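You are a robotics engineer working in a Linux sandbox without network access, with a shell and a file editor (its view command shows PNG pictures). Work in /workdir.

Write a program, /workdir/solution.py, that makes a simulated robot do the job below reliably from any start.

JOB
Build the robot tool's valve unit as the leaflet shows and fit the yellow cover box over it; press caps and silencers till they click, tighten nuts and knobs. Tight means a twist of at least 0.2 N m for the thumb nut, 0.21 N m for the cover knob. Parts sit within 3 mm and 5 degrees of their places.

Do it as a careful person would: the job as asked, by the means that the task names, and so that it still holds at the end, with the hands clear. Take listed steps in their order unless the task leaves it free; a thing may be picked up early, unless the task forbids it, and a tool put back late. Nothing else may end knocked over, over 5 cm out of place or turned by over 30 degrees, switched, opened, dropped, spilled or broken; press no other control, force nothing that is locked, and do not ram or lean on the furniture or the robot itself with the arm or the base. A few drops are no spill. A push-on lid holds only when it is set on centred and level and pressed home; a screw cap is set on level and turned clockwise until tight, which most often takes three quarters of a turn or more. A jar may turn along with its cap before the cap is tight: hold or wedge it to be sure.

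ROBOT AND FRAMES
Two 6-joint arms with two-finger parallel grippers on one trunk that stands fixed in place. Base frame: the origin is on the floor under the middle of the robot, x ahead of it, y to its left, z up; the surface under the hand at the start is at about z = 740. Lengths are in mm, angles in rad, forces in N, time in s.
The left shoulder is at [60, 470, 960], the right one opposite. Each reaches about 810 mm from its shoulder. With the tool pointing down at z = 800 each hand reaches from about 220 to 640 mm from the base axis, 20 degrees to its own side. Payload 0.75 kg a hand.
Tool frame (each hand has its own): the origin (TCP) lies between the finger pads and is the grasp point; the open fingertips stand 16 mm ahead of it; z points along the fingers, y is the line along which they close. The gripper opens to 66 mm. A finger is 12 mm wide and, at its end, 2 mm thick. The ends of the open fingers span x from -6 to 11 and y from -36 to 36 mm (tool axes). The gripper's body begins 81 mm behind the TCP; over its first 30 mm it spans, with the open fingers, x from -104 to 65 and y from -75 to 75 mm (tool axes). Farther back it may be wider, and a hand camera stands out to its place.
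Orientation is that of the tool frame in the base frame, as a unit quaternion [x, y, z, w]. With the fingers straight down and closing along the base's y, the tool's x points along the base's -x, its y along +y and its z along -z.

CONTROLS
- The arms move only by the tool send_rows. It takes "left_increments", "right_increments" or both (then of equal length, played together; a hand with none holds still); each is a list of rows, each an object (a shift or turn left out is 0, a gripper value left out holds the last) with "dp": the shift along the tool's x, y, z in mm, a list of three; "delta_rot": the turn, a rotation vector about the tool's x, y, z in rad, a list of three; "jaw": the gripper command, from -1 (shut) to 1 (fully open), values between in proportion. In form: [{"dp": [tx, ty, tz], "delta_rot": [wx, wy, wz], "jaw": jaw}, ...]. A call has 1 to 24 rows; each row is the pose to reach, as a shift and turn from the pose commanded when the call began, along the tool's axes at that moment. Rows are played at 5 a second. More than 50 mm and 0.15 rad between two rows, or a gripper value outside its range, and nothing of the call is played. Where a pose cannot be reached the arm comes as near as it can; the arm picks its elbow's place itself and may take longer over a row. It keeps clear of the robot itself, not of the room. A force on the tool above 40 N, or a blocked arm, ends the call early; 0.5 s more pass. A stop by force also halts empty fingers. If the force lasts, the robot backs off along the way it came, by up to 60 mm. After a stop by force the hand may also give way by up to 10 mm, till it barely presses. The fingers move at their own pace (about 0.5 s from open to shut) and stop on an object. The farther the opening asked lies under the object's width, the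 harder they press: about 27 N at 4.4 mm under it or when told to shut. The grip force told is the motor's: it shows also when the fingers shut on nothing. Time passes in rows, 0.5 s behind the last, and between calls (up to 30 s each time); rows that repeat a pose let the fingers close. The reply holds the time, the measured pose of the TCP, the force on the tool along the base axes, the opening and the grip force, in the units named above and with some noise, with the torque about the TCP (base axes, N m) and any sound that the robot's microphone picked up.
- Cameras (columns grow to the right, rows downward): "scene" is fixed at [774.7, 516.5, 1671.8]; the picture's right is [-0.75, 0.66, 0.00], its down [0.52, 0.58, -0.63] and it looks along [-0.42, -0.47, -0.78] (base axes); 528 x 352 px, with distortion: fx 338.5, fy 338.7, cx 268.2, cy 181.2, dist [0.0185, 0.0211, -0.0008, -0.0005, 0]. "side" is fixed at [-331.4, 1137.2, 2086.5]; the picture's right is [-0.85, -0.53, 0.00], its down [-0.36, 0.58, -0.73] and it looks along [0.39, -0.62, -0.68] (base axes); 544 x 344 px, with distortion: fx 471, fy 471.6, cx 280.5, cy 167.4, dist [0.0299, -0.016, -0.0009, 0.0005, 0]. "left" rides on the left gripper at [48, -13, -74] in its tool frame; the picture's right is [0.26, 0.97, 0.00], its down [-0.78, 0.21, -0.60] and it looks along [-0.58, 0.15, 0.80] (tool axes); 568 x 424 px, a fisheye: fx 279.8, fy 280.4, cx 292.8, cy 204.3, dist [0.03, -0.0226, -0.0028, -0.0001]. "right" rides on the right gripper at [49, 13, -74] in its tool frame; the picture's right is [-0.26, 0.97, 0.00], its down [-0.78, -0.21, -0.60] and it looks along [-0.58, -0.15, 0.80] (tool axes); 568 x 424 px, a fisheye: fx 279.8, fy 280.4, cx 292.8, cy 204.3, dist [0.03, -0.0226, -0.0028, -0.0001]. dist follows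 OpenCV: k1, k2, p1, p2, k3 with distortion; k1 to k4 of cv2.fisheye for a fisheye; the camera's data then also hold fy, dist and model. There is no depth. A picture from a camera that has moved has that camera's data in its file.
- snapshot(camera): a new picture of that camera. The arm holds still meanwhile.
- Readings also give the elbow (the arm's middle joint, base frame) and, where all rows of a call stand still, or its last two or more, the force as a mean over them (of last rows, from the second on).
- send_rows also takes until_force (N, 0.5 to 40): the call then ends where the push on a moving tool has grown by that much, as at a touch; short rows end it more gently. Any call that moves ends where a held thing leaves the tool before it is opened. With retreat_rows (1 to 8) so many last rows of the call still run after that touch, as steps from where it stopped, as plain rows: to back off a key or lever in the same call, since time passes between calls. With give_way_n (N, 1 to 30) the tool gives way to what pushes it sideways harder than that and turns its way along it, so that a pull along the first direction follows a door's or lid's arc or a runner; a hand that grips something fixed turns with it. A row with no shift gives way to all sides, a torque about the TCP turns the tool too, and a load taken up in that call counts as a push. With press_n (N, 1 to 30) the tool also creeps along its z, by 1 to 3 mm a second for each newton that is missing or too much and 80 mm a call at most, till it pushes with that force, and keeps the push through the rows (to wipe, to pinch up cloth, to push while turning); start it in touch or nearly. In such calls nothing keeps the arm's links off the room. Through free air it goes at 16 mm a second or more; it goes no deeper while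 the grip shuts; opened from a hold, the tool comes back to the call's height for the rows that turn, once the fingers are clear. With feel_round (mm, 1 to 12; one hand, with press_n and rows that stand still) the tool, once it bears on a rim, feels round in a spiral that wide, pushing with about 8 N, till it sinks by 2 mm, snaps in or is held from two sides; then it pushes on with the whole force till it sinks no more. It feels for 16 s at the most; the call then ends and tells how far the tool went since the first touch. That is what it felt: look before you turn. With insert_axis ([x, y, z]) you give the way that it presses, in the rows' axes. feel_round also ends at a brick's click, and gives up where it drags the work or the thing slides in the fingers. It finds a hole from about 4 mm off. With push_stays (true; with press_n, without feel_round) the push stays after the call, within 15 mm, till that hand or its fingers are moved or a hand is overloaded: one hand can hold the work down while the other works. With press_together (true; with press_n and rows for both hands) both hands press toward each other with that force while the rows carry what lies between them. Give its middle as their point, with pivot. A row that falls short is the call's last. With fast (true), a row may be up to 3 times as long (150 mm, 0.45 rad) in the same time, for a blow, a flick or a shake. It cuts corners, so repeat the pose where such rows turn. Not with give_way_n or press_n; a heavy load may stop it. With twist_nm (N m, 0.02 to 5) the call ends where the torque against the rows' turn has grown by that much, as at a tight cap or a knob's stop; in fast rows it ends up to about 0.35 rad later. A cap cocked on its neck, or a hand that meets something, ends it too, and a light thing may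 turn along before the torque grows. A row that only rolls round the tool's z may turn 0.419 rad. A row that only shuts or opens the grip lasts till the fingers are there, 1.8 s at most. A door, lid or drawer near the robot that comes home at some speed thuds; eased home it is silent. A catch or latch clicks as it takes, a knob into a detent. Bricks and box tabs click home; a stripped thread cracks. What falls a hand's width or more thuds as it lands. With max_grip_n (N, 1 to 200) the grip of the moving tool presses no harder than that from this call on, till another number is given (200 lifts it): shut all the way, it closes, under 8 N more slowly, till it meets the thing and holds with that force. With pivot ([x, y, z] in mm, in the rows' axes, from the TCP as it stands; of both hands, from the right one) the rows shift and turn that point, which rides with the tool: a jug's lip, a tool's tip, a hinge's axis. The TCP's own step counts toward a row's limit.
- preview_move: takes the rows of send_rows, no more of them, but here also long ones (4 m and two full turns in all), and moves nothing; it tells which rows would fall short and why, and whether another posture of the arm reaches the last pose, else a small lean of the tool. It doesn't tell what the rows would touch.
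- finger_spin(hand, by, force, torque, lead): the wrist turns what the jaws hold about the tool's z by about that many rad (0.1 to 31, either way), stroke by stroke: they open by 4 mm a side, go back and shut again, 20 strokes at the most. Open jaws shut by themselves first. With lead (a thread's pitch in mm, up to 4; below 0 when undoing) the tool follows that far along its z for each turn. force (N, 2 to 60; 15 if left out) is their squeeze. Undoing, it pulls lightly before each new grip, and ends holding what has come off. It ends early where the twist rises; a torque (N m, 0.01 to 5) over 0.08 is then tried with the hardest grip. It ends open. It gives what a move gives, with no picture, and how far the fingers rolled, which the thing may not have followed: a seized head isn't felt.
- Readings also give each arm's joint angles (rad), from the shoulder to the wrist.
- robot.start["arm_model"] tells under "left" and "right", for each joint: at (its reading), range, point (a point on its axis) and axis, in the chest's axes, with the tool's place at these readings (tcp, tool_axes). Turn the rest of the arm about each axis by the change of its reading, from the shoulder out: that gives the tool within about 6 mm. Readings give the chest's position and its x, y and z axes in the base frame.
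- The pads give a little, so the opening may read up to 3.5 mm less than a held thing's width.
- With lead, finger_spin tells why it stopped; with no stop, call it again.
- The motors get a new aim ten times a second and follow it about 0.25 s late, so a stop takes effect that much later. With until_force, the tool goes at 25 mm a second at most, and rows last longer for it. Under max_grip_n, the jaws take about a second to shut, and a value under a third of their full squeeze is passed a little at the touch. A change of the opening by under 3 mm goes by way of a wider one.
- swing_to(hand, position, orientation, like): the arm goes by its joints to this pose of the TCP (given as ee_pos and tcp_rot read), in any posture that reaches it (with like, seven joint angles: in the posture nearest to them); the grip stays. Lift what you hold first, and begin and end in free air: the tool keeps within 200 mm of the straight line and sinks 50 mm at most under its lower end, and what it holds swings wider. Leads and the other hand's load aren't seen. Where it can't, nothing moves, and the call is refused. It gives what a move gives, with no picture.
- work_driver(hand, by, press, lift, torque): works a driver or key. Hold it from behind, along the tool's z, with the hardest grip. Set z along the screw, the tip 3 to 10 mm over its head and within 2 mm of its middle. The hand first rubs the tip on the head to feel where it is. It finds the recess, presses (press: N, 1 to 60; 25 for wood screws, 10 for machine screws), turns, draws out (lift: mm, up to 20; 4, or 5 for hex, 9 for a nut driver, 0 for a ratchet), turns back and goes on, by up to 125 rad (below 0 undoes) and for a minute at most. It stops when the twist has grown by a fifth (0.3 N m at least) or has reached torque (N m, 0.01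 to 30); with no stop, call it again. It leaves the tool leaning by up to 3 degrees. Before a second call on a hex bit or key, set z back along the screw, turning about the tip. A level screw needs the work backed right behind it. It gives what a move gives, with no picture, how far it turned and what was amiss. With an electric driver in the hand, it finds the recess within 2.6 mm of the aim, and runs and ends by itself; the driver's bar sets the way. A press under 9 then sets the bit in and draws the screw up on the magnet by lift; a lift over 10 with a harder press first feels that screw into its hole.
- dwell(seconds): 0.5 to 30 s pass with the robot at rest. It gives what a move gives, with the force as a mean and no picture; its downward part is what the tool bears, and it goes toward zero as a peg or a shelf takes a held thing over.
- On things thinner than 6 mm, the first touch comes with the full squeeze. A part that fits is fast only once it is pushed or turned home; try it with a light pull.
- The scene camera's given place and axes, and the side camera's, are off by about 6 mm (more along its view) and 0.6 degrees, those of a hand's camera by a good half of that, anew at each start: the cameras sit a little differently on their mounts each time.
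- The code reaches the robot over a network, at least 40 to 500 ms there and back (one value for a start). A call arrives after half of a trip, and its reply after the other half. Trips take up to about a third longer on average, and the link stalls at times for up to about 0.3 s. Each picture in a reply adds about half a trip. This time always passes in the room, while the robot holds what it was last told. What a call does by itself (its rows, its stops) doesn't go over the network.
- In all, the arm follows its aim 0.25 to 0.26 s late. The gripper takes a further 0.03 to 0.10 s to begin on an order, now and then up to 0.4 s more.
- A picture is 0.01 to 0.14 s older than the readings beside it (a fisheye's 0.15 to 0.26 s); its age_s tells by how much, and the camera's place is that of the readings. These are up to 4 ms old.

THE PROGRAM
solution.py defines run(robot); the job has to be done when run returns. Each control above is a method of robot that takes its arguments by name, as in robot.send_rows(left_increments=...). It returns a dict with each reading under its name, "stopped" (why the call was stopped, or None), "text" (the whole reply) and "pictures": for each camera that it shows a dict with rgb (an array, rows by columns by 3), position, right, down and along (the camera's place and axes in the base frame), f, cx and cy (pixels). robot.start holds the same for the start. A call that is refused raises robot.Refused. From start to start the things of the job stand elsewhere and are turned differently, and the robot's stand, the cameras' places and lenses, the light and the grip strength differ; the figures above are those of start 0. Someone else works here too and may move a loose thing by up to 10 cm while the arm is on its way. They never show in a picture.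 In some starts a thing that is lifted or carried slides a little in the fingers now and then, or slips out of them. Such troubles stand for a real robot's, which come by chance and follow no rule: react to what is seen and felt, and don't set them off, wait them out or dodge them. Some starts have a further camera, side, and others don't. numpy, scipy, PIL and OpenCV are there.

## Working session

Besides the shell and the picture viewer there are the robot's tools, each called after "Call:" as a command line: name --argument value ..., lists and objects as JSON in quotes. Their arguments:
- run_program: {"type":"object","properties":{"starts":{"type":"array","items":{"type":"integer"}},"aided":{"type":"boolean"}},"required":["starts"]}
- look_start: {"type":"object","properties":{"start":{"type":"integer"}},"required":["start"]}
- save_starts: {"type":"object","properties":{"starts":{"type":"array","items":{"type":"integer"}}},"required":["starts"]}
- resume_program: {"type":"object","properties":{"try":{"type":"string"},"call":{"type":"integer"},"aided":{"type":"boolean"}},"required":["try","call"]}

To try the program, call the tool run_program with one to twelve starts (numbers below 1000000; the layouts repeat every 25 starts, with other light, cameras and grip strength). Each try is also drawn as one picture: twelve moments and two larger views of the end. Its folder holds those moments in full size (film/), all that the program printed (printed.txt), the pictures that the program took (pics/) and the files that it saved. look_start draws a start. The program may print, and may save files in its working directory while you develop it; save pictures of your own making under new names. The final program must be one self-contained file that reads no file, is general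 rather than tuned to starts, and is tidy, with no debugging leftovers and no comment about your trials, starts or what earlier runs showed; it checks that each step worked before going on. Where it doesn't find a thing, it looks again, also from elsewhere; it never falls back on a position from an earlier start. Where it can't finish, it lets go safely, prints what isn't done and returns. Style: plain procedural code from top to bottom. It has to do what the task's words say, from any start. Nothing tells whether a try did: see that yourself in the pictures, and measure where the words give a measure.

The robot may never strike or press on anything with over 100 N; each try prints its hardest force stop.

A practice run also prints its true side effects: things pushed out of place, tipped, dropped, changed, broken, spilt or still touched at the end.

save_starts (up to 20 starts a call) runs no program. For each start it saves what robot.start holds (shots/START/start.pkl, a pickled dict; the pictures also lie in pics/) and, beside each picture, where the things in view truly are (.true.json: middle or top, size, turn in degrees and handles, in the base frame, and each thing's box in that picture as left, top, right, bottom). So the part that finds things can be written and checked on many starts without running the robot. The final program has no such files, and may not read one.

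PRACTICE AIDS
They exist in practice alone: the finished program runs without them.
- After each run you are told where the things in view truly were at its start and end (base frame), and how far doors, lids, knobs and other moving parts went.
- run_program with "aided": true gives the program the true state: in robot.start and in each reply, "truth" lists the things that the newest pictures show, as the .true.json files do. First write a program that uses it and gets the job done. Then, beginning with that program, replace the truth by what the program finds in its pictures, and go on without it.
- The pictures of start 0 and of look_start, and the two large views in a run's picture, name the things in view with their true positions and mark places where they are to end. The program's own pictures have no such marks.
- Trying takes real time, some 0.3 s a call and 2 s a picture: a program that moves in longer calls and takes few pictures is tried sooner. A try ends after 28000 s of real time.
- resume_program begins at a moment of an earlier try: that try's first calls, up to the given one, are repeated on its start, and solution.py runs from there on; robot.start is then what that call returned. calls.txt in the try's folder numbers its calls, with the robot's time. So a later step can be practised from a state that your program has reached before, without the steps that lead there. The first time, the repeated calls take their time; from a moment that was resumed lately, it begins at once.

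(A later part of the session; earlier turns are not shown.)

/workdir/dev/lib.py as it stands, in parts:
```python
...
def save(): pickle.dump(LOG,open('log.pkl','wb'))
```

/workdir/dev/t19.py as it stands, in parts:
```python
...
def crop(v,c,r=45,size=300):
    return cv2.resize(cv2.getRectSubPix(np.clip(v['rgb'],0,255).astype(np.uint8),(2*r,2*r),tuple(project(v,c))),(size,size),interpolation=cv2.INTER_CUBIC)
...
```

View /workdir/tmp/last047.png

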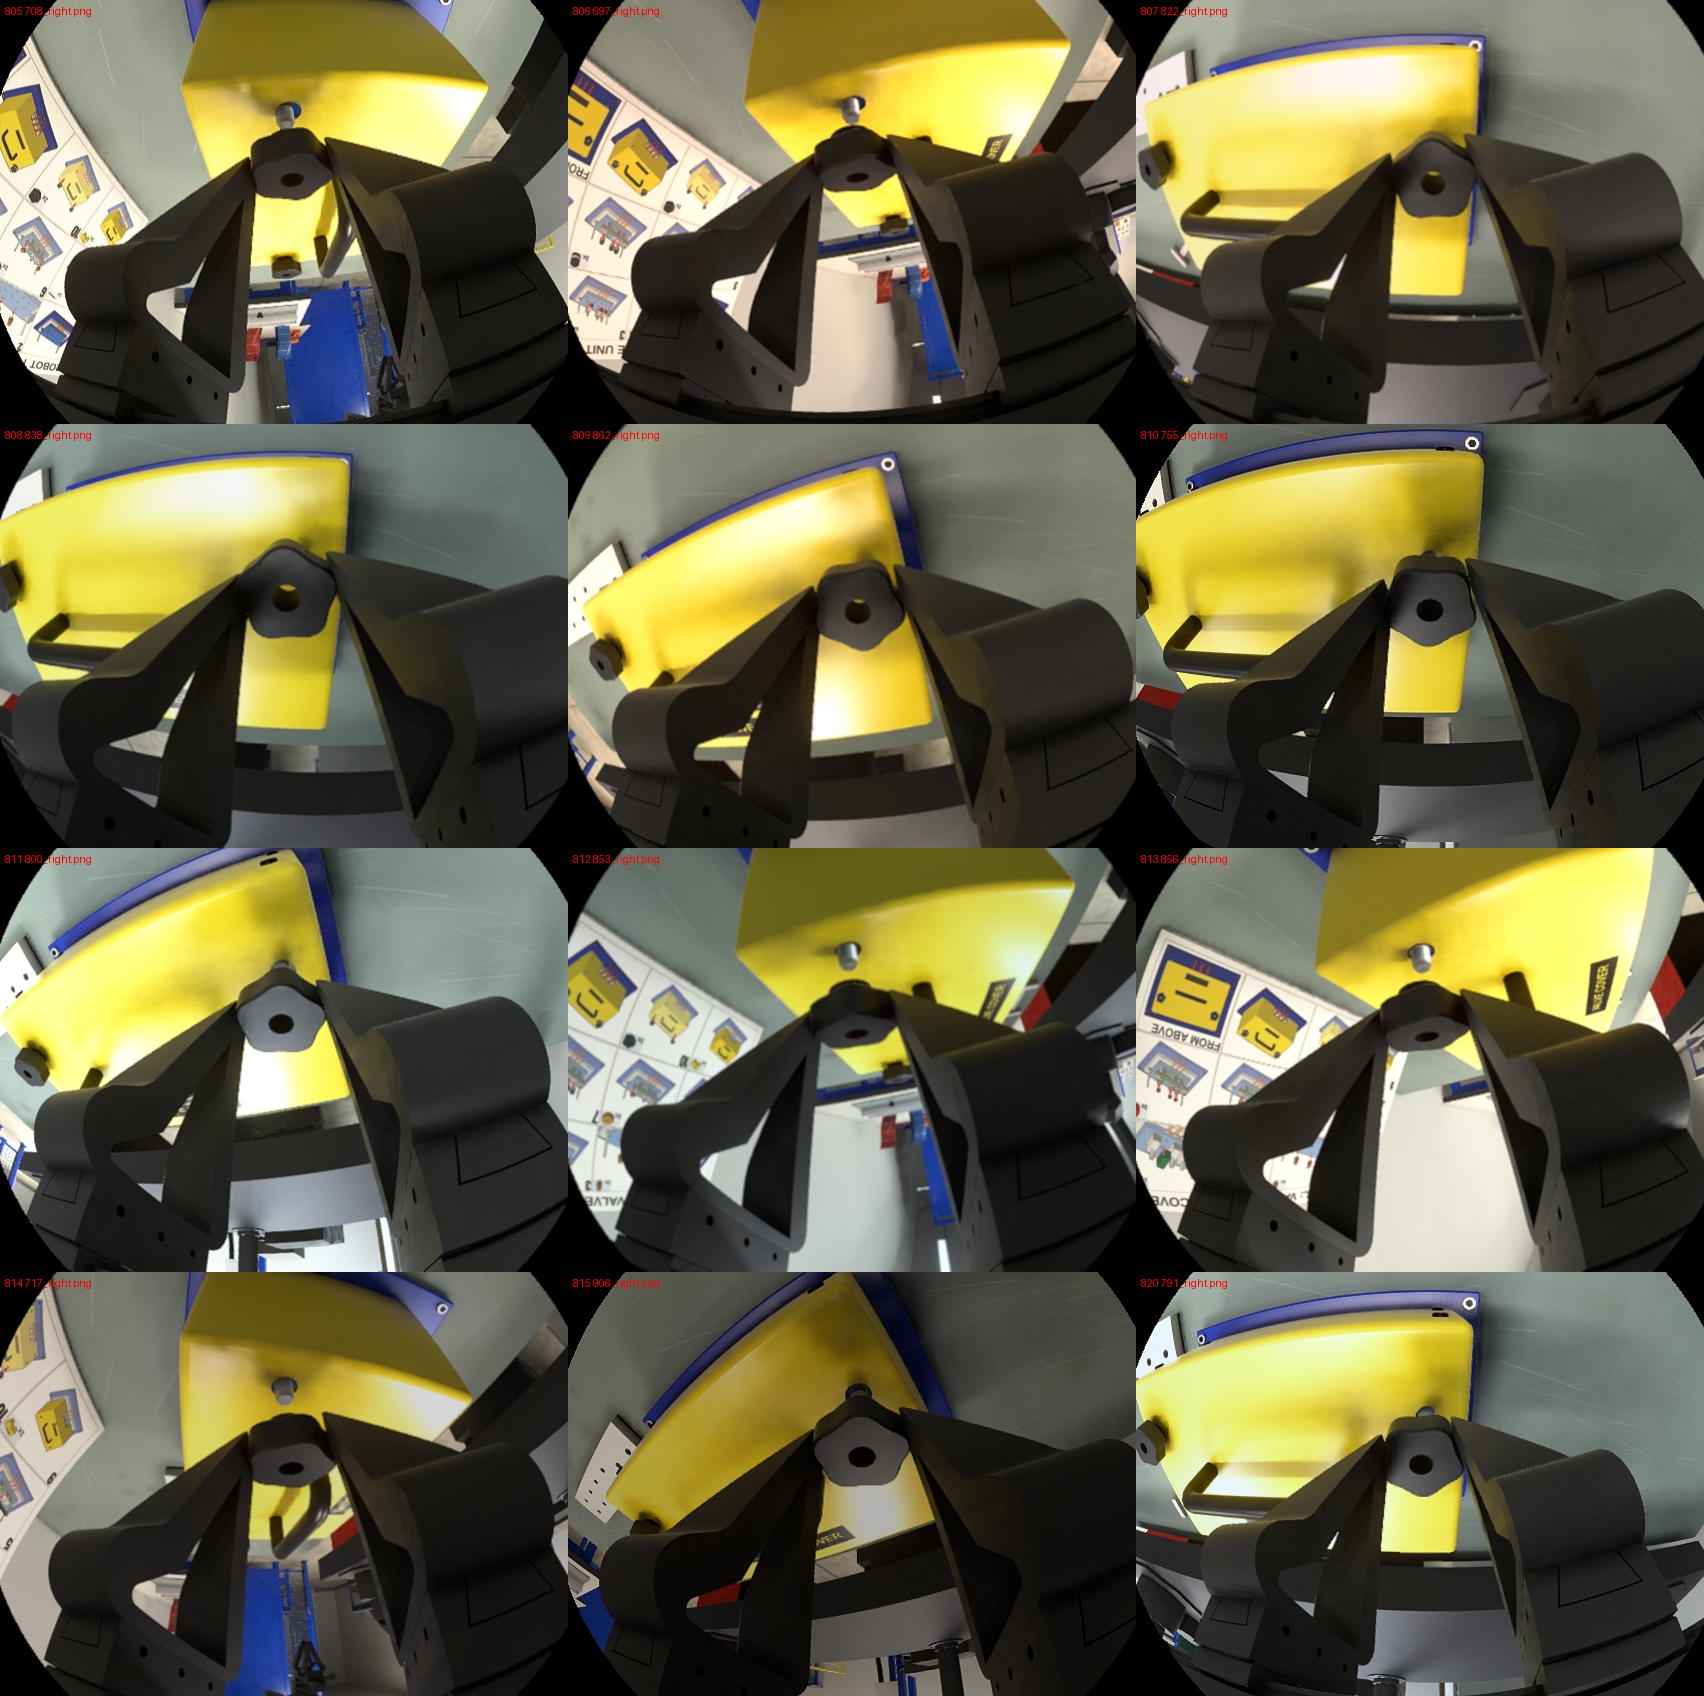

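View /workdir/tmp/precover047.png

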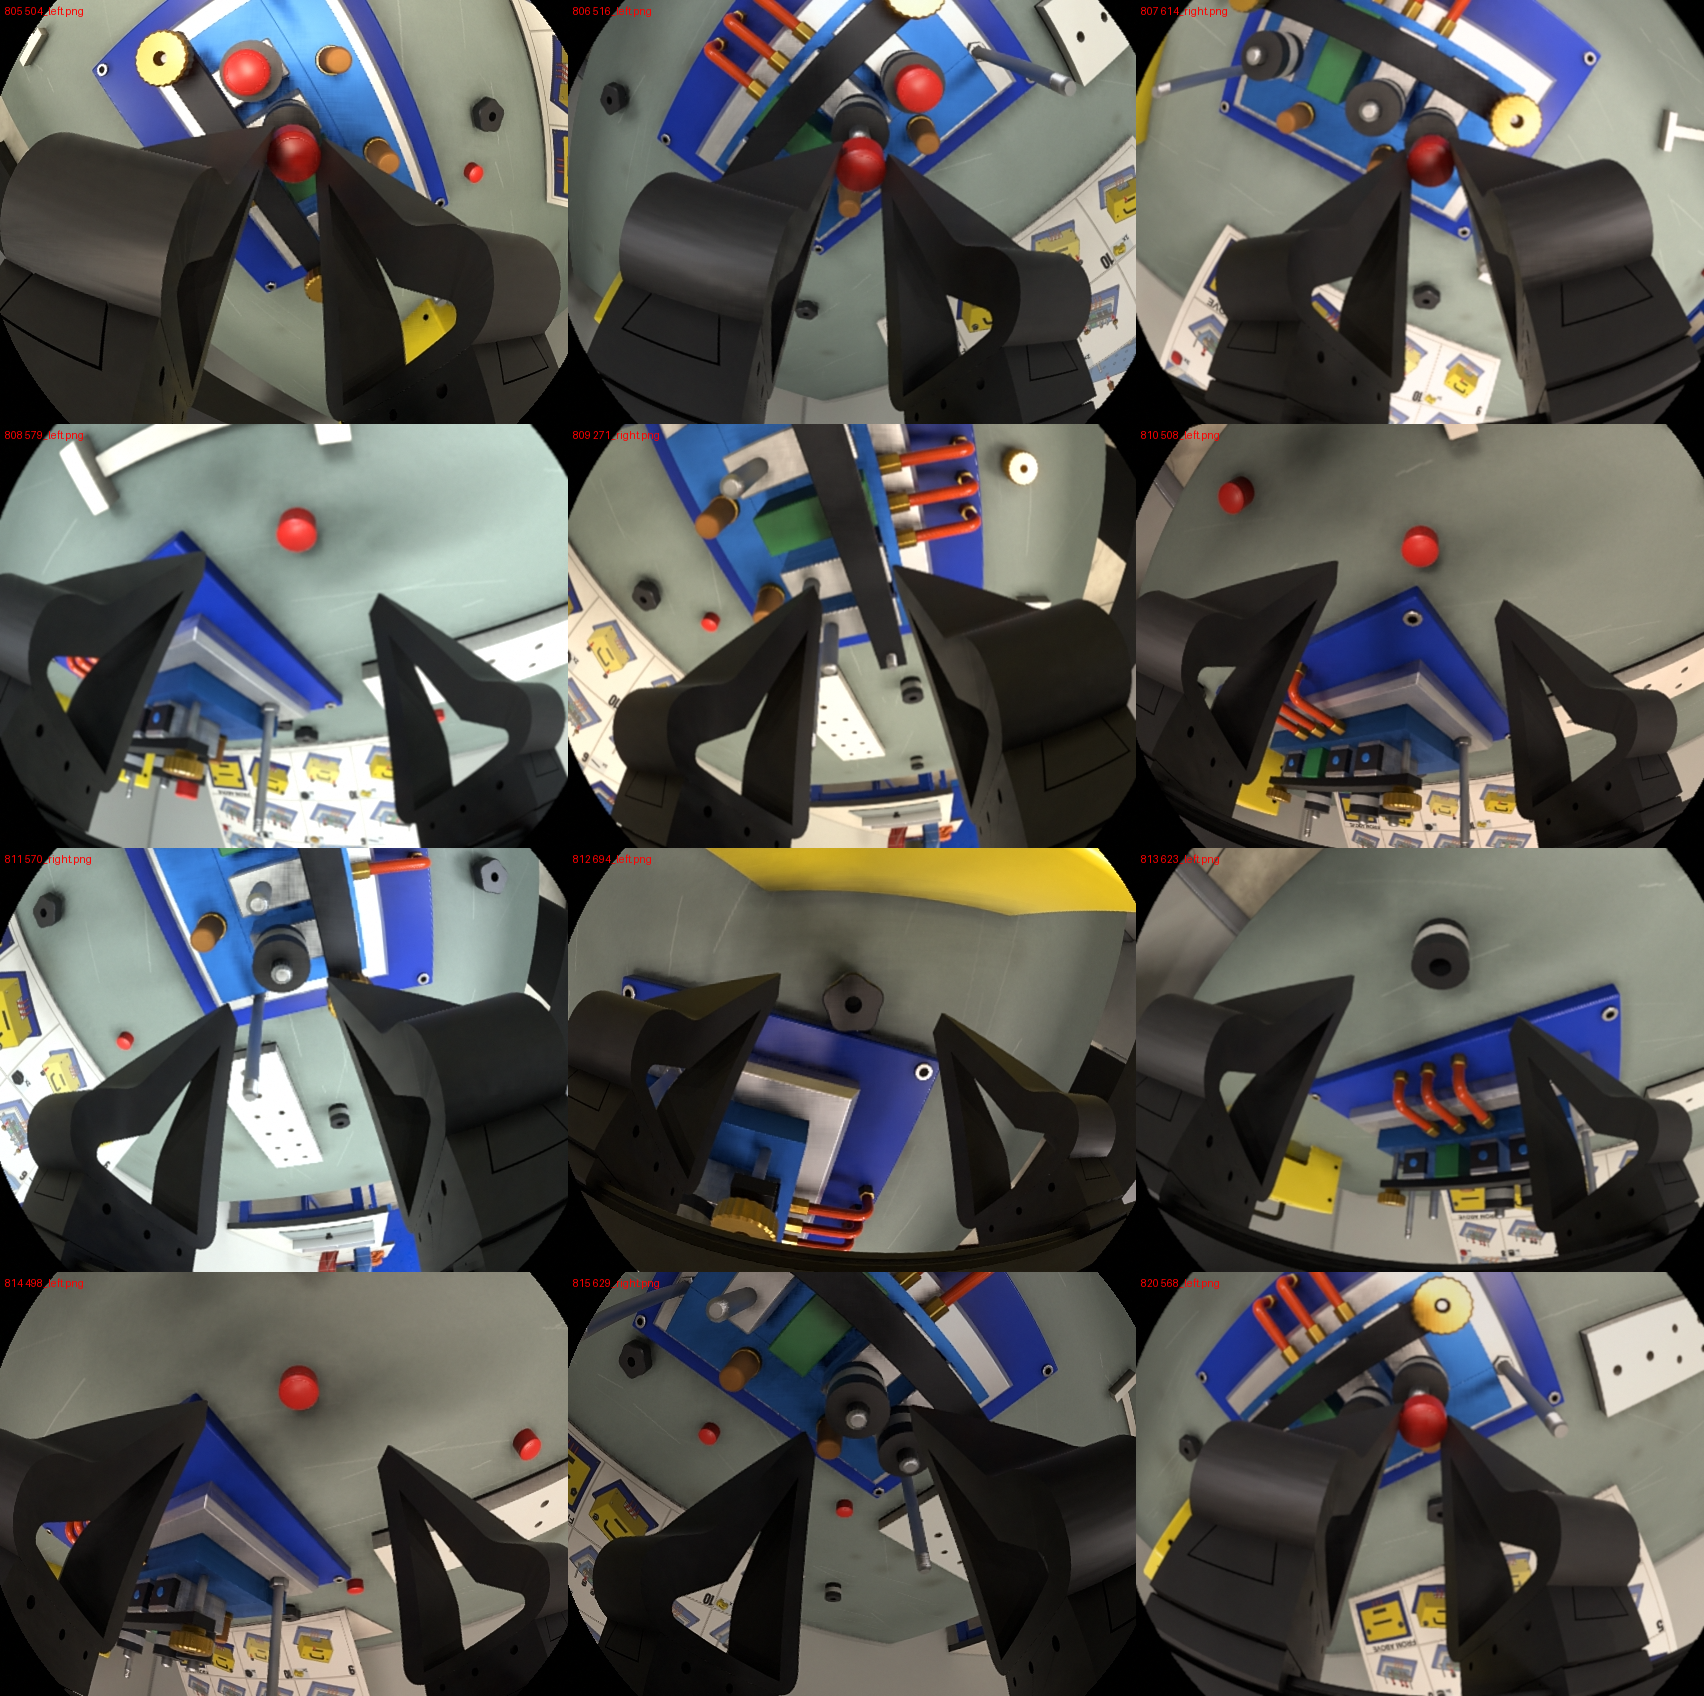

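```bash
cd /workdir; python - <<'E'
import glob, os
from PIL import Image, ImageDraw
ims=[]
for s in (808,810,812,815,820,806):
    d=f'runs/047_start{s}'
    im=Image.open(d+'/film.png').convert('RGB').crop((640,600,1280,1000))
    ImageDraw.Draw(im).text((25,5),str(s),fill=(255,0,0)); ims.append(im)
M=Image.new('RGB',(640*3,400*2))
for i,im in enumerate(ims): M.paste(im,((i%3)*640,(i//3)*400))
M.save('tmp/end047c.png')
d='runs/047_start811'
fs=sorted(glob.glob(d+'/pics/*.png'),key=lambda f:int(os.path.basename(f).split('_')[0]))
print([os.path.basename(f) for f in fs[-32:]])
fs=fs[-25:-13]
M=Image.new('RGB',(568*3,424*4))
for i,f in enumerate(fs):
    im=Image.open(f).convert('RGB').resize((568,424)); ImageDraw.Draw(im).text((5,5),os.path.basename(f),fill=(255,0,0))
    M.paste(im,((i%3)*568,(i//3)*424))
M.save('tmp/p811.png')
E
```

```text
['343_right.png', '345_right.png', '353_right.png', '408_right.png', '419_right.png', '553_right.png', '563_right.png', '570_right.png', '572_right.png', '584_right.png', '591_right.png', '594_left.png', '601_left.png', '611_right.png', '618_right.png', '625_right.png', '627_right.png', '636_right.png', '643_right.png', '653_right.png', '660_right.png', '670_right.png', '680_right.png', '687_right.png', '690_left.png', '693_left.png', '696_left.png', '699_left.png', '703_right.png', '713_right.png', '787_right.png', '800_right.png']
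```

View /workdir/tmp/end047c.png

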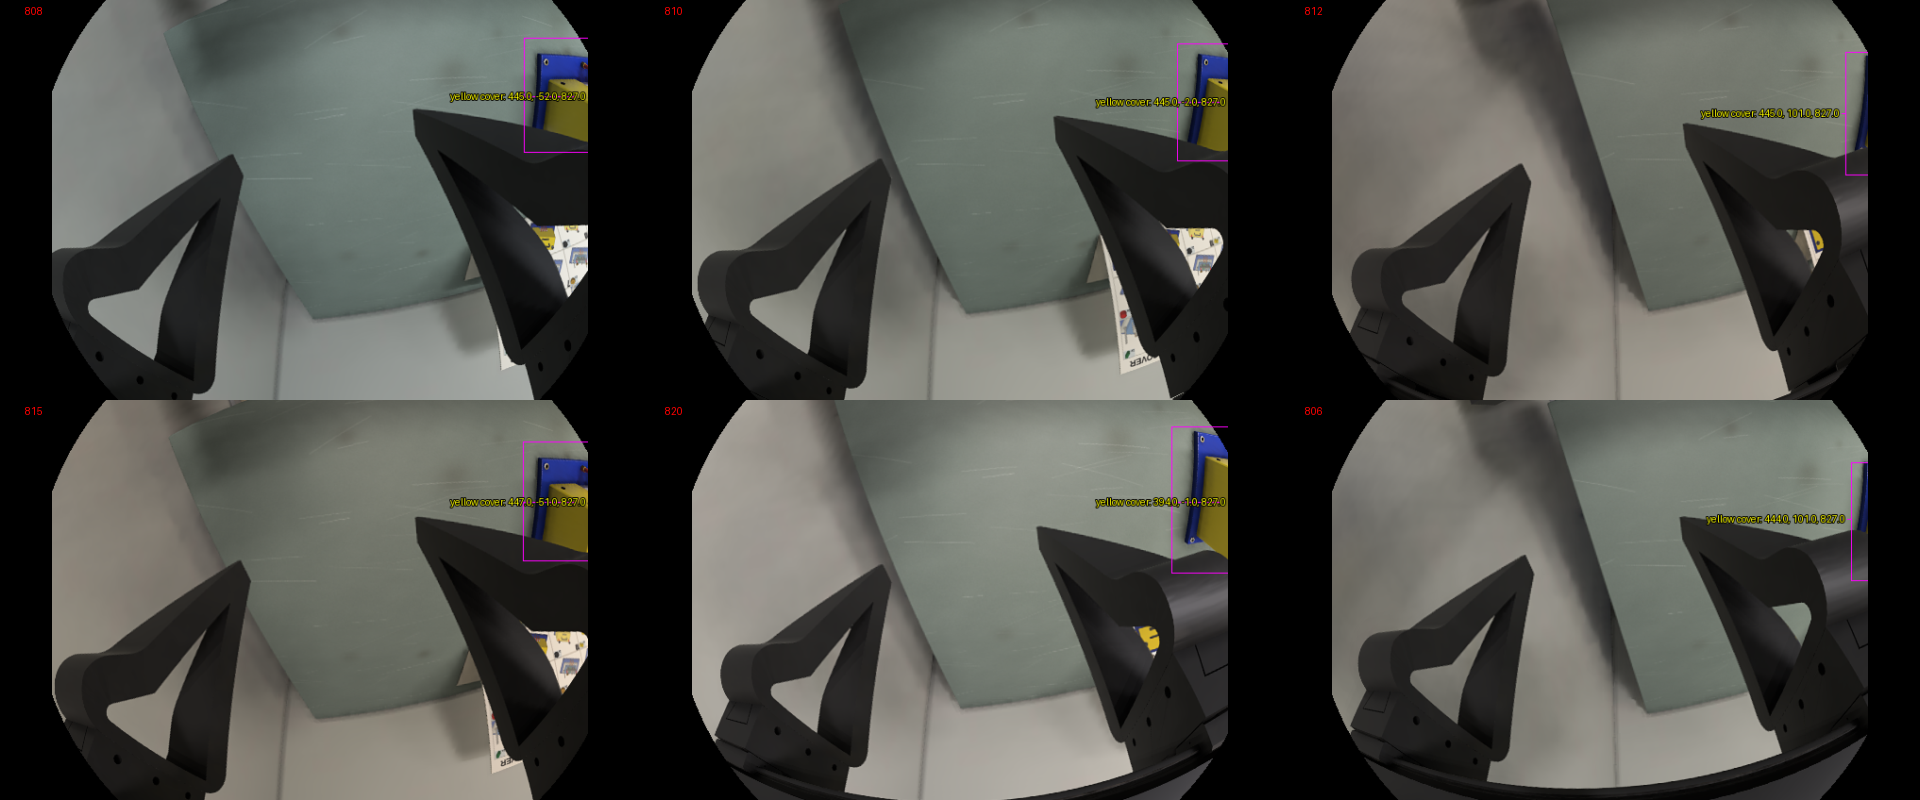

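View /workdir/tmp/p811.png

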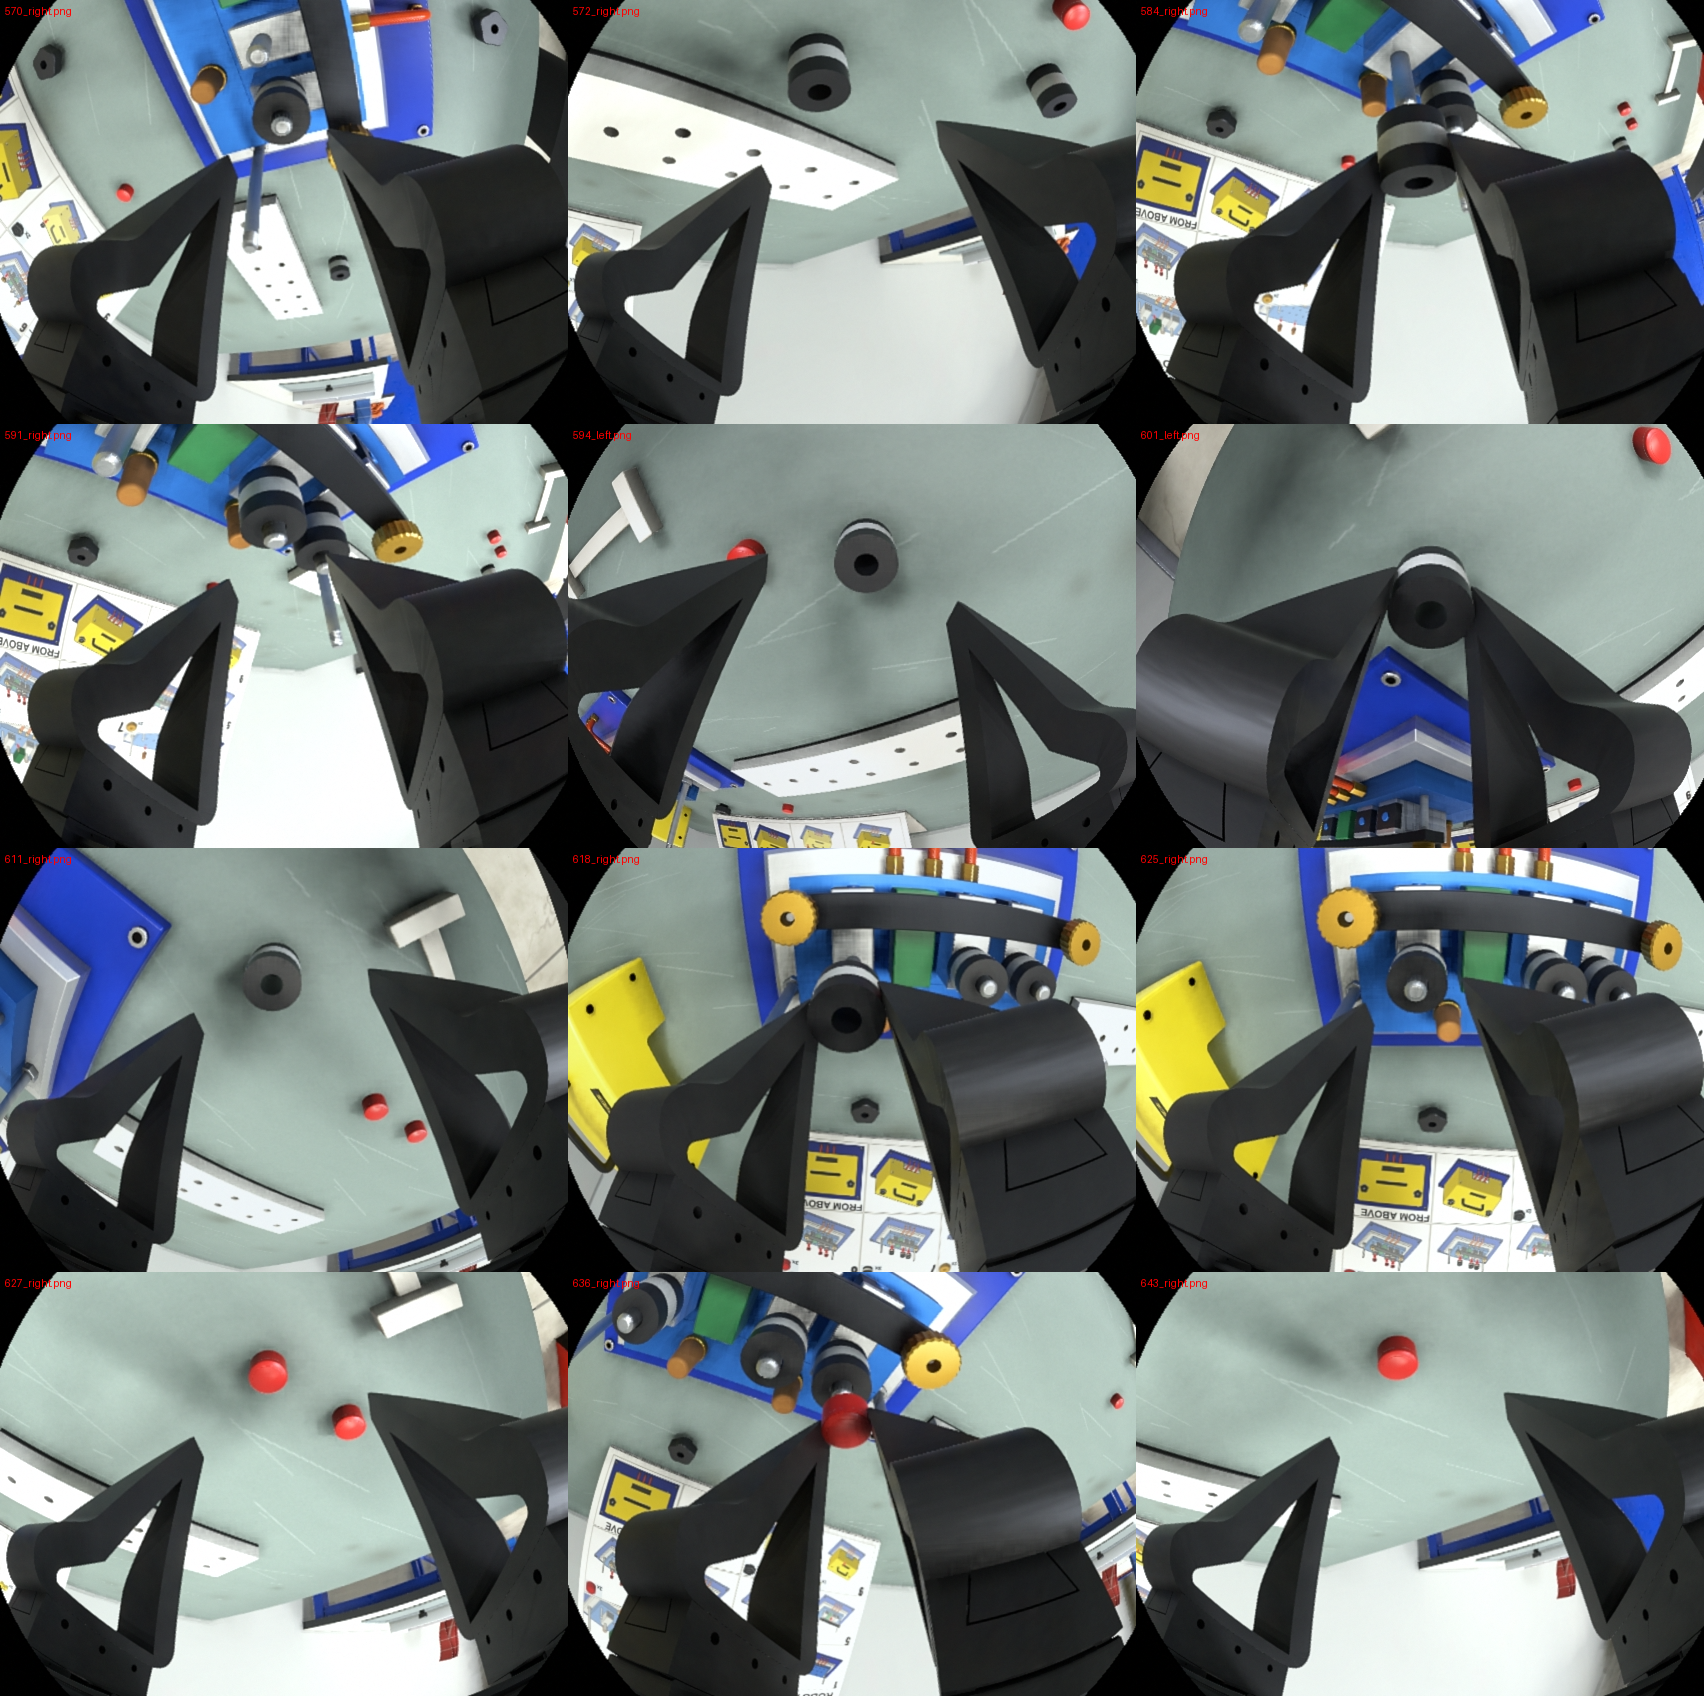

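```bash
cd /workdir; python - <<'E'
from PIL import Image, ImageDraw
d='runs/047_start811/pics/'
fs=['653_right.png','670_right.png','687_right.png','690_left.png','693_left.png','699_left.png']
M=Image.new('RGB',(568*3,424*2))
for i,f in enumerate(fs):
    im=Image.open(d+f).convert('RGB').resize((568,424)); ImageDraw.Draw(im).text((5,5),f,fill=(255,0,0))
    M.paste(im,((i%3)*568,(i//3)*424))
M.save('tmp/p811b.png')
E
for s in 807 808 810 812 815 820; do echo "== $s"; tail -22 runs/047_start$s/calls.txt | awk '{printf "%s:%s(%s) ", $1,$4,$2} END{print ""}'; done; grep -n "^def " solution.py | tail -40
```

```text
== 807
801:send_rows(1659.6) 802:send_rows(1660.4) 803:send_rows(1661.4) 804:send_rows(1664.0) 805:send_rows(1665.5) 806:send_rows(1666.5) 807:send_rows(1669.3) 808:send_rows(1670.3) 809:send_rows(1672.0) 810:send_rows(1673.5) 811:send_rows(1674.5) 812:send_rows(1677.4) 813:send_rows(1678.4) 814:send_rows(1680.0) 815:send_rows(1681.7) 816:send_rows(1682.7) 817:send_rows(1684.2) 818:send_rows(1685.2) 819:send_rows(1686.4) 820:send_rows(1687.5) 821:send_rows(1692.9) 822:send_rows(1695.0) 
== 808
819:send_rows(1871.2) 820:send_rows(1872.9) 821:send_rows(1874.2) 822:send_rows(1877.3) 823:send_rows(1878.5) 824:send_rows(1880.5) 825:send_rows(1882.1) 826:send_rows(1883.8) 827:send_rows(1885.3) 828:send_rows(1888.8) 829:send_rows(1890.0) 830:send_rows(1891.7) 831:send_rows(1893.6) 832:send_rows(1895.2) 833:send_rows(1896.9) 834:send_rows(1898.2) 835:send_rows(1899.9) 836:send_rows(1901.1) 837:send_rows(1902.6) 838:send_rows(1904.0) 839:send_rows(1909.7) 840:send_rows(1912.0) 
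== 810
750:send_rows(1601.7) 751:send_rows(1602.8) 752:send_rows(1605.7) 753:send_rows(1606.8) 754:send_rows(1608.5) 755:send_rows(1610.0) 756:send_rows(1611.0) 757:send_rows(1612.8) 758:send_rows(1613.9) 759:send_rows(1615.0) 760:send_rows(1616.7) 761:send_rows(1618.2) 762:send_rows(1619.7) 763:send_rows(1621.2) 764:send_rows(1622.7) 765:send_rows(1623.8) 766:send_rows(1625.1) 767:send_rows(1626.2) 768:send_rows(1627.5) 769:send_rows(1628.7) 770:send_rows(1634.2) 771:send_rows(1636.5) 
== 812
962:send_rows(1988.3) 963:send_rows(1990.0) 964:send_rows(1991.6) 965:send_rows(1993.1) 966:send_rows(1994.7) 967:send_rows(1996.3) 968:send_rows(1997.9) 969:send_rows(1999.0) 970:send_rows(2001.5) 971:send_rows(2002.9) 972:send_rows(2004.5) 973:send_rows(2006.6) 974:send_rows(2008.2) 975:send_rows(2009.8) 976:send_rows(2011.4) 977:send_rows(2012.9) 978:send_rows(2014.1) 979:send_rows(2016.4) 980:send_rows(2017.6) 981:send_rows(2019.0) 982:send_rows(2020.2) 983:send_rows(2025.5) 
== 815
903:send_rows(1827.4) 904:send_rows(1828.4) 905:send_rows(1831.2) 906:send_rows(1832.2) 907:send_rows(1833.8) 908:send_rows(1835.2) 909:send_rows(1836.3) 910:send_rows(1837.9) 911:send_rows(1838.9) 912:send_rows(1839.9) 913:send_rows(1841.5) 914:send_rows(1842.9) 915:send_rows(1844.3) 916:send_rows(1845.8) 917:send_rows(1847.2) 918:send_rows(1848.2) 919:send_rows(1849.2) 920:send_rows(1850.2) 921:send_rows(1851.5) 922:send_rows(1852.5) 923:send_rows(1858.0) 924:send_rows(1859.4) 
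== 820
782:send_rows(1567.2) 783:send_rows(1568.1) 784:send_rows(1569.7) 785:send_rows(1571.1) 786:send_rows(1572.6) 787:send_rows(1574.1) 788:send_rows(1575.4) 789:send_rows(1576.8) 790:send_rows(1577.8) 791:send_rows(1582.1) 792:send_rows(1583.1) 793:send_rows(1584.7) 794:send_rows(1586.3) 795:send_rows(1587.7) 796:send_rows(1589.2) 797:send_rows(1590.2) 798:send_rows(1592.1) 799:send_rows(1593.1) 800:send_rows(1594.3) 801:send_rows(1595.3) 802:send_rows(1600.7) 803:send_rows(1602.5) 
1626:def fallen_finds(views, ground, kind):
1639:def fallen_pose(job, views, ground, rough, seat):
1666:def find_fallen(job, views, kind, seat):
1679:def find_fittings(job, views):
1700:def fit_part(job, view, part, prior, reach, frame):
1705:def sight_part(job, view, part):
1719:def sight_held(job, view, arm):
1735:def fixture_shift(job, view):
1743:def sits_right(job, view, part):
1760:def come_down(job, arm, goal, height, tolerance, opening=None):
1770:def lower(job, arm, goal, pace, push):
1776:def rise(job, arm, height):
1781:def let_go(job, arm, opening, height):
1787:def forget(job, part):
1791:def fitted(job, kind):
1795:def viewpoint(arm, kind, frame, tool):
1803:def pick(job, move):
1843:def height_over(arm, seat):
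1847:def aim_at_seat(job, move, eye):
1854:def rub_in(job, arm, seat, goal, radii):
1864:def push_in(job, arm, seat, goal):
1883:def seat_part(job, move):
1908:def is_fast(job, arm):
1916:def stroke(job, arm, start, axis, angle, rolling=ROLLING[0]):
1930:def turn_back(job, arm, start, axis, angle):
1935:def start_thread(job, move, seat, goal):
1954:def screw_down(job, part):
1980:def tighten(job, part):
1993:def watch(job, arm):
2004:def seat_cover(job, move):
2029:def put(job, move):
2058:def put_back(job, move):
2072:def accept_seated(job, part, seat):
2089:def search(job, kind, seat, place=None):
2099:def make_move(job, move, seat):
2115:def install(job, kind, seat):
2140:def explore(job):
2158:def clear_way(job, kind):
2170:def do_step(job, kind):
2180:def run(robot):
```

View /workdir/tmp/p811b.png

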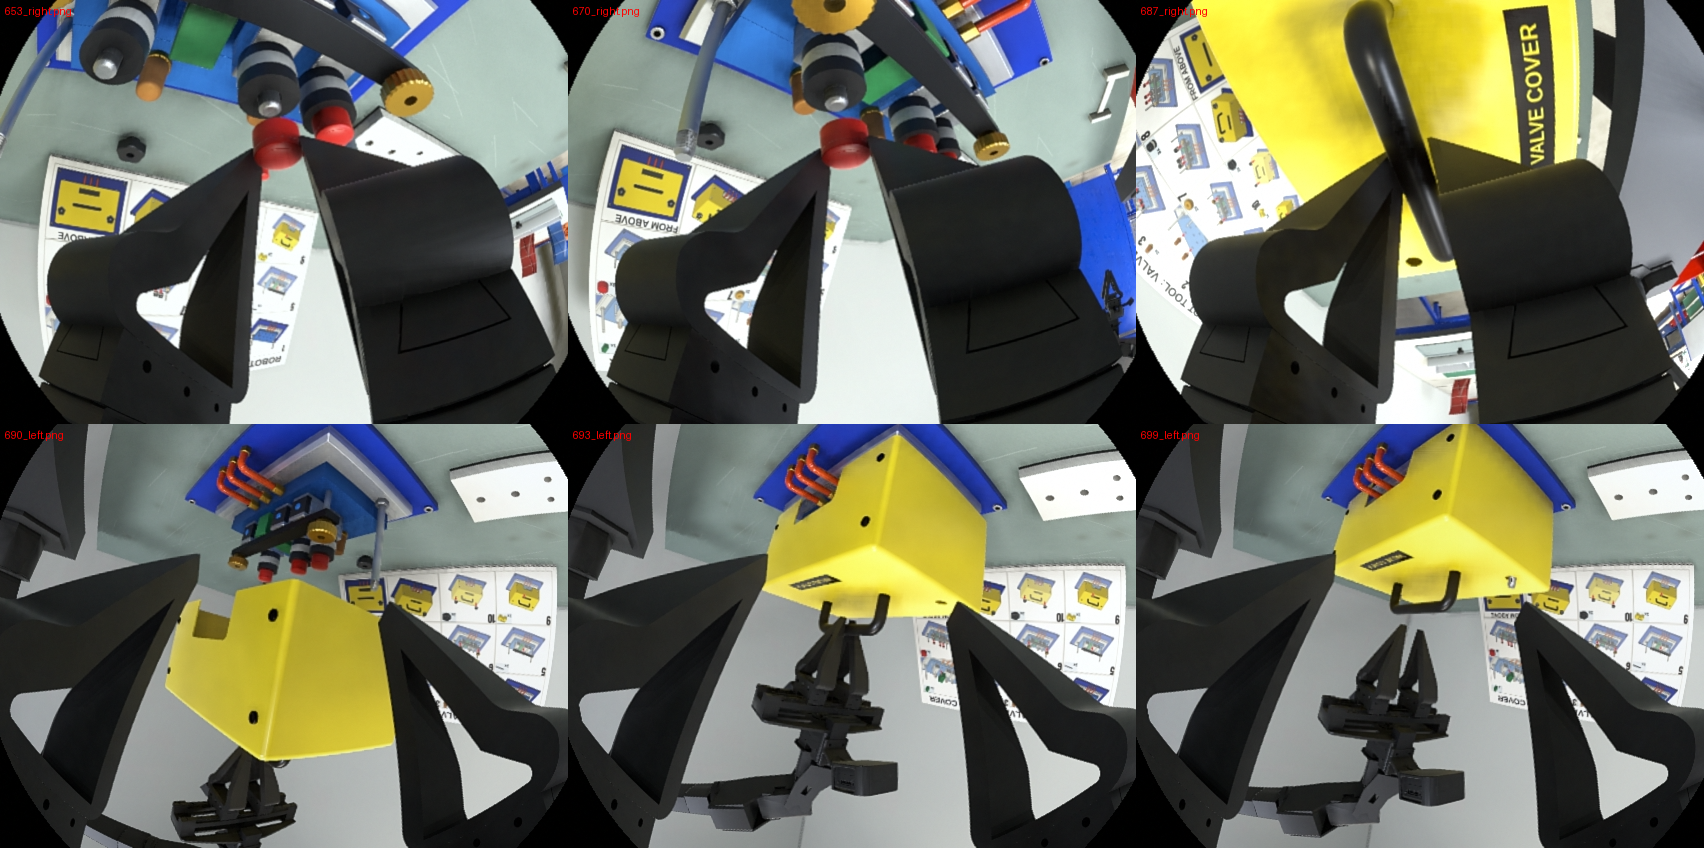

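```bash
cd /workdir; python - <<'E'
import glob
from PIL import Image, ImageDraw
M=Image.new('RGB',(540*3,480*2))
for i,s in enumerate((806,808,810,812,815,820)):
    f=sorted(glob.glob(f'runs/047_start{s}/film/*.png'))[-1]
    im=Image.open(f).convert('RGB').crop((240,100,420,260)).resize((540,480),Image.LANCZOS)
    ImageDraw.Draw(im).text((5,5),str(s),fill=(255,0,0)); M.paste(im,((i%3)*540,(i//3)*480))
M.save('tmp/knob047.png')
E
sed -n 1908,1992p solution.py; sed -n 2170,2198p solution.py; cmp solution.py tmp/final_v14.py && echo unchanged
```

```text
def is_fast(job, arm):
    """Whether what the fingers hold withstands a light pull: the force grows, and the hand hardly rises."""
    start = tool_of(arm)
    reply = play(job, arm, [shifted(start, Z * 3)] * 3, push=-9)
    pull = -reply[arm["hand"] + "_contact_force"][2]
    return arm["width"] > 5 and (bool(reply["stopped"]) or pull - (tool_of(arm) - start)[2, 3] > 6)


def stroke(job, arm, start, axis, angle, rolling=ROLLING[0]):
    """Turns the hand clockwise about a screw's axis; returns how far it got and whether the screw withstood it.

    It does where the twist stops the hand, or where the fingers, at their hardest grip, roll along it.
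    """
    angles = np.linspace(0, angle, int(angle / 0.12) + 2)
    path = [turned(start, -Z * each, axis) for each in angles]
    off, width = tool_of(arm) - start, arm["width"]
    twisted = "torque grew" in play(job, arm, path[1:], push=3, twist_nm=TWIST)["text"]
    reached = np.argmin([length(turn_of(inverse(step) @ tool_of(arm))) for step in path])
    rolled = length((tool_of(arm) - path[reached] - off)[:2, 3])
    return angles[reached], twisted or rolled > rolling * max(angle, 1) or arm["width"] < width - 2.5


def turn_back(job, arm, start, axis, angle):
    angles = np.linspace(angle, 0, int(angle / 0.36) + 2)
    play(job, arm, [shifted(turned(start, -Z * each, axis), Z * 4) for each in angles], fast=True)


def start_thread(job, move, seat, goal):
    """Sets the held part on its post and gives it a first turn; returns whether it has taken the thread."""
    arm, part, axis = move["arm"], move["part"], seat[:3, 3]
    lower(job, arm, shifted(goal, Z * (part["kind"]["entry"] - 3)), 3, 4)
    height = height_over(arm, seat)
    start = shifted(seat @ inverse(part["in_hand"]), Z * height)
    arm["held"] = None  # the fingers may roll on a part that is fast
    angle, _ = stroke(job, arm, start, axis, move["stroke"])
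    if not is_fast(job, arm):
        arm["held"] = part
        set_fingers(job, arm, 0)
        turn_back(job, arm, shifted(start, Z * 4), axis, angle)
        return False
    part.update(move=dict(move, seat=seat), top=min(height, part["kind"]["entry"]), angle=angle,
                sunk=part["kind"]["thread"][1] * angle / (2 * np.pi), tight=False)
    play(job, arm, [tool_of(arm)], push=0)
    return True


def screw_down(job, part):
    """Screws a started part on by strokes till it has twice withstood the hand.

    The first nut stops short of that, since one tight nut alone would lever the bar up.
    """
    move, (depth, pitch) = part["move"], part["kind"]["thread"]
    arm, axis, stops, missed = move["arm"], move["seat"][:3, 3], 0, 0
    limit = depth - 0.8 if part["kind"] is NUT and len(fitted(job, NUT)) == 1 else max(part["sunk"], depth) + 1.8
    while stops < 2 and missed < 3 and part["sunk"] < limit - 0.05:
        start = shifted(move["seat"] @ move["grip"], Z * (part["top"] - min(part["sunk"], depth) - 1.5 * missed))
        set_fingers(job, arm, move["release"])
        turn_back(job, arm, start, axis, part["angle"])
        come_down(job, arm, start, 0, 1.5)
        set_fingers(job, arm, 0)
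        if abs(arm["width"] - part["width"]) > 3.5:
            part["angle"], missed = 0, missed + 1
            continue
        loose = (min(limit, depth - 0.45) - part["sunk"]) / pitch * 2 * np.pi
        angle = min(move["stroke"], max(loose, LAST_STROKES[stops]))
        part["angle"], withstood = stroke(job, arm, start, axis, angle, ROLLING[stops])
        early = part["sunk"] < depth - 0.7
        part["sunk"] += max(pitch * part["angle"] / (2 * np.pi), 0.5 if withstood and early else 0.04)
        stops += withstood and not early
    part["tight"] = stops == 2 or stops == 1 and part["sunk"] > depth + 1


def tighten(job, part):
    """Goes back to a part that sits on its thread and tightens it; returns whether it is tight."""
    move = part["move"]
    if travel(job, move["arm"], shifted(move["seat"] @ move["grip"], Z * 35), move["release"]):
        come_down(job, move["arm"], move["seat"] @ move["grip"], 18, 2)
        part["angle"] = 0
        screw_down(job, part)
        let_go(job, move["arm"], move["release"], 35)
    return part["tight"]


# ------------------------------------------------------------------ the cover

def do_step(job, kind):
    """Fits all parts of a kind; returns whether they are in their seats, and tight if they should be."""
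    clear_way(job, kind)
    for seat in kind["seats"][len(fitted(job, kind)):]:
        if not install(job, kind, seat):
            return False
    screws = fitted(job, kind) if kind["fixing"] == "screw" else []
    return all(part["tight"] or any(tighten(job, part) for _ in range(2)) for part in screws)


def run(robot):
    guess = guess_fixture(robot.start["pictures"].values())
    fixture = pose((*guess[:2], TABLE_Z))
    job = dict(robot=robot, fixture_guess=guess, fixture=fixture, parts=[], clicked=False,
               others=[(ROBOT_BASE, np.eye(4)), (UNEXPLORED, fixture)],
               left=new_arm(robot.start, "left"), right=new_arm(robot.start, "right"))
    to_do = list(STEPS)
    try:
        if explore(job):
            while to_do and do_step(job, to_do[0]):
                to_do.pop(0)
        for hand in HANDS:
            travel(job, job[hand], PARKED[hand], OPEN)
    except robot.Refused as refusal:
        print("The robot refused a move:", refusal)
    if to_do:
        print("Not done:", ", ".join(kind["name"] for kind in to_do))
    else:
        print("The valve unit is built and covered.")
unchanged
```

View /workdir/tmp/knob047.png

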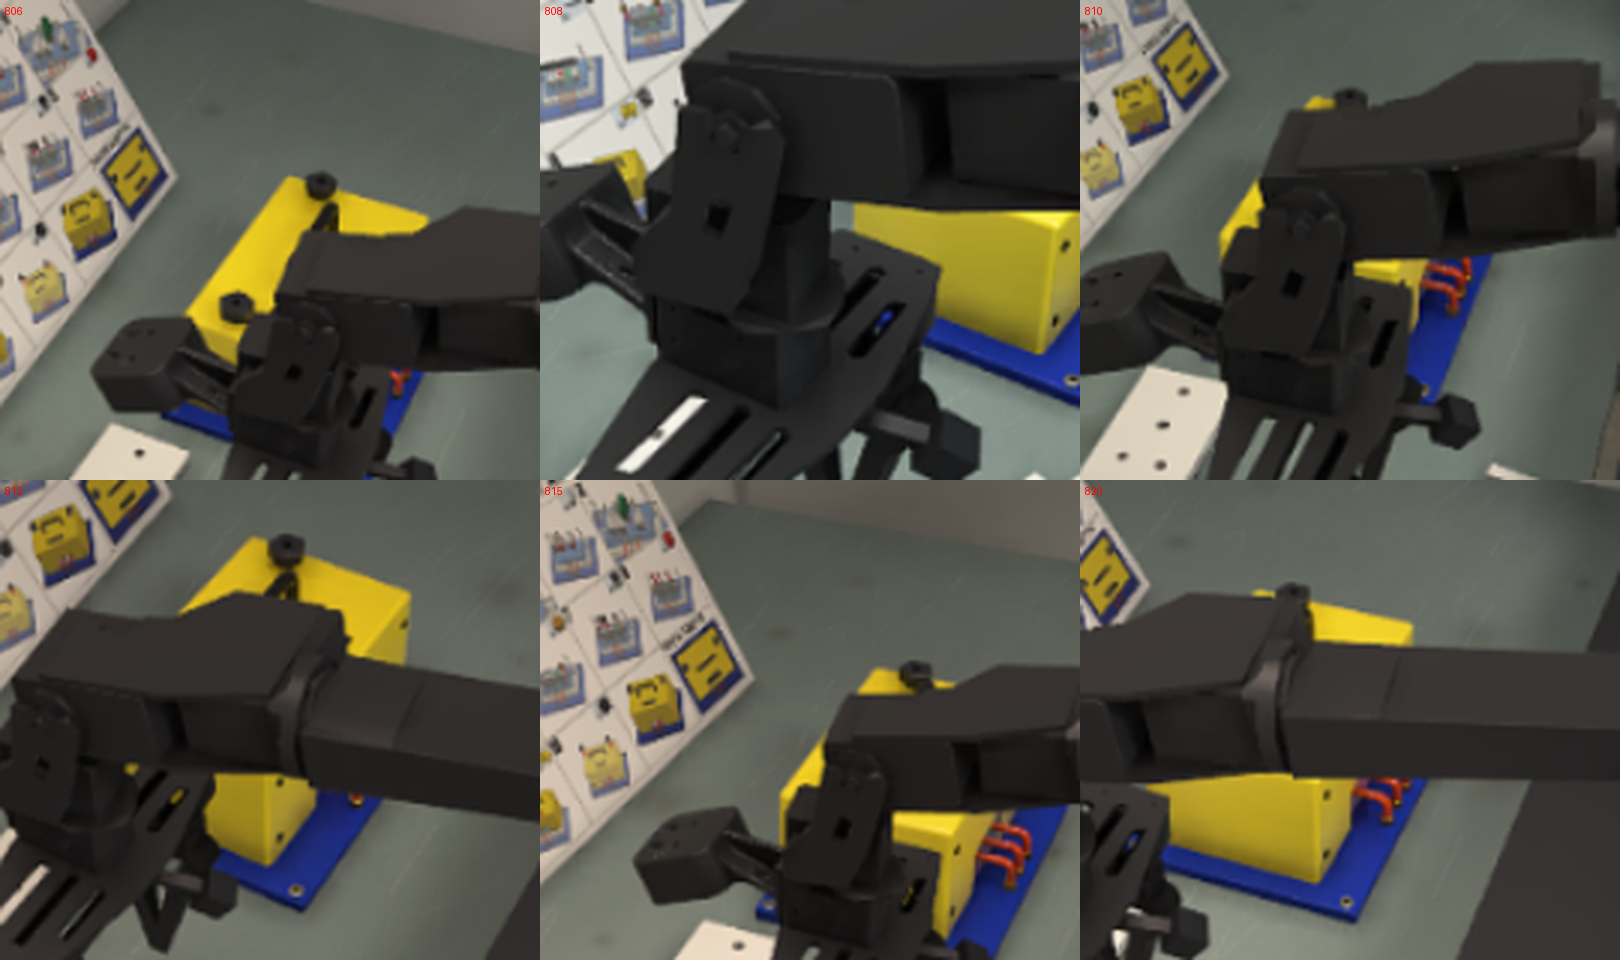

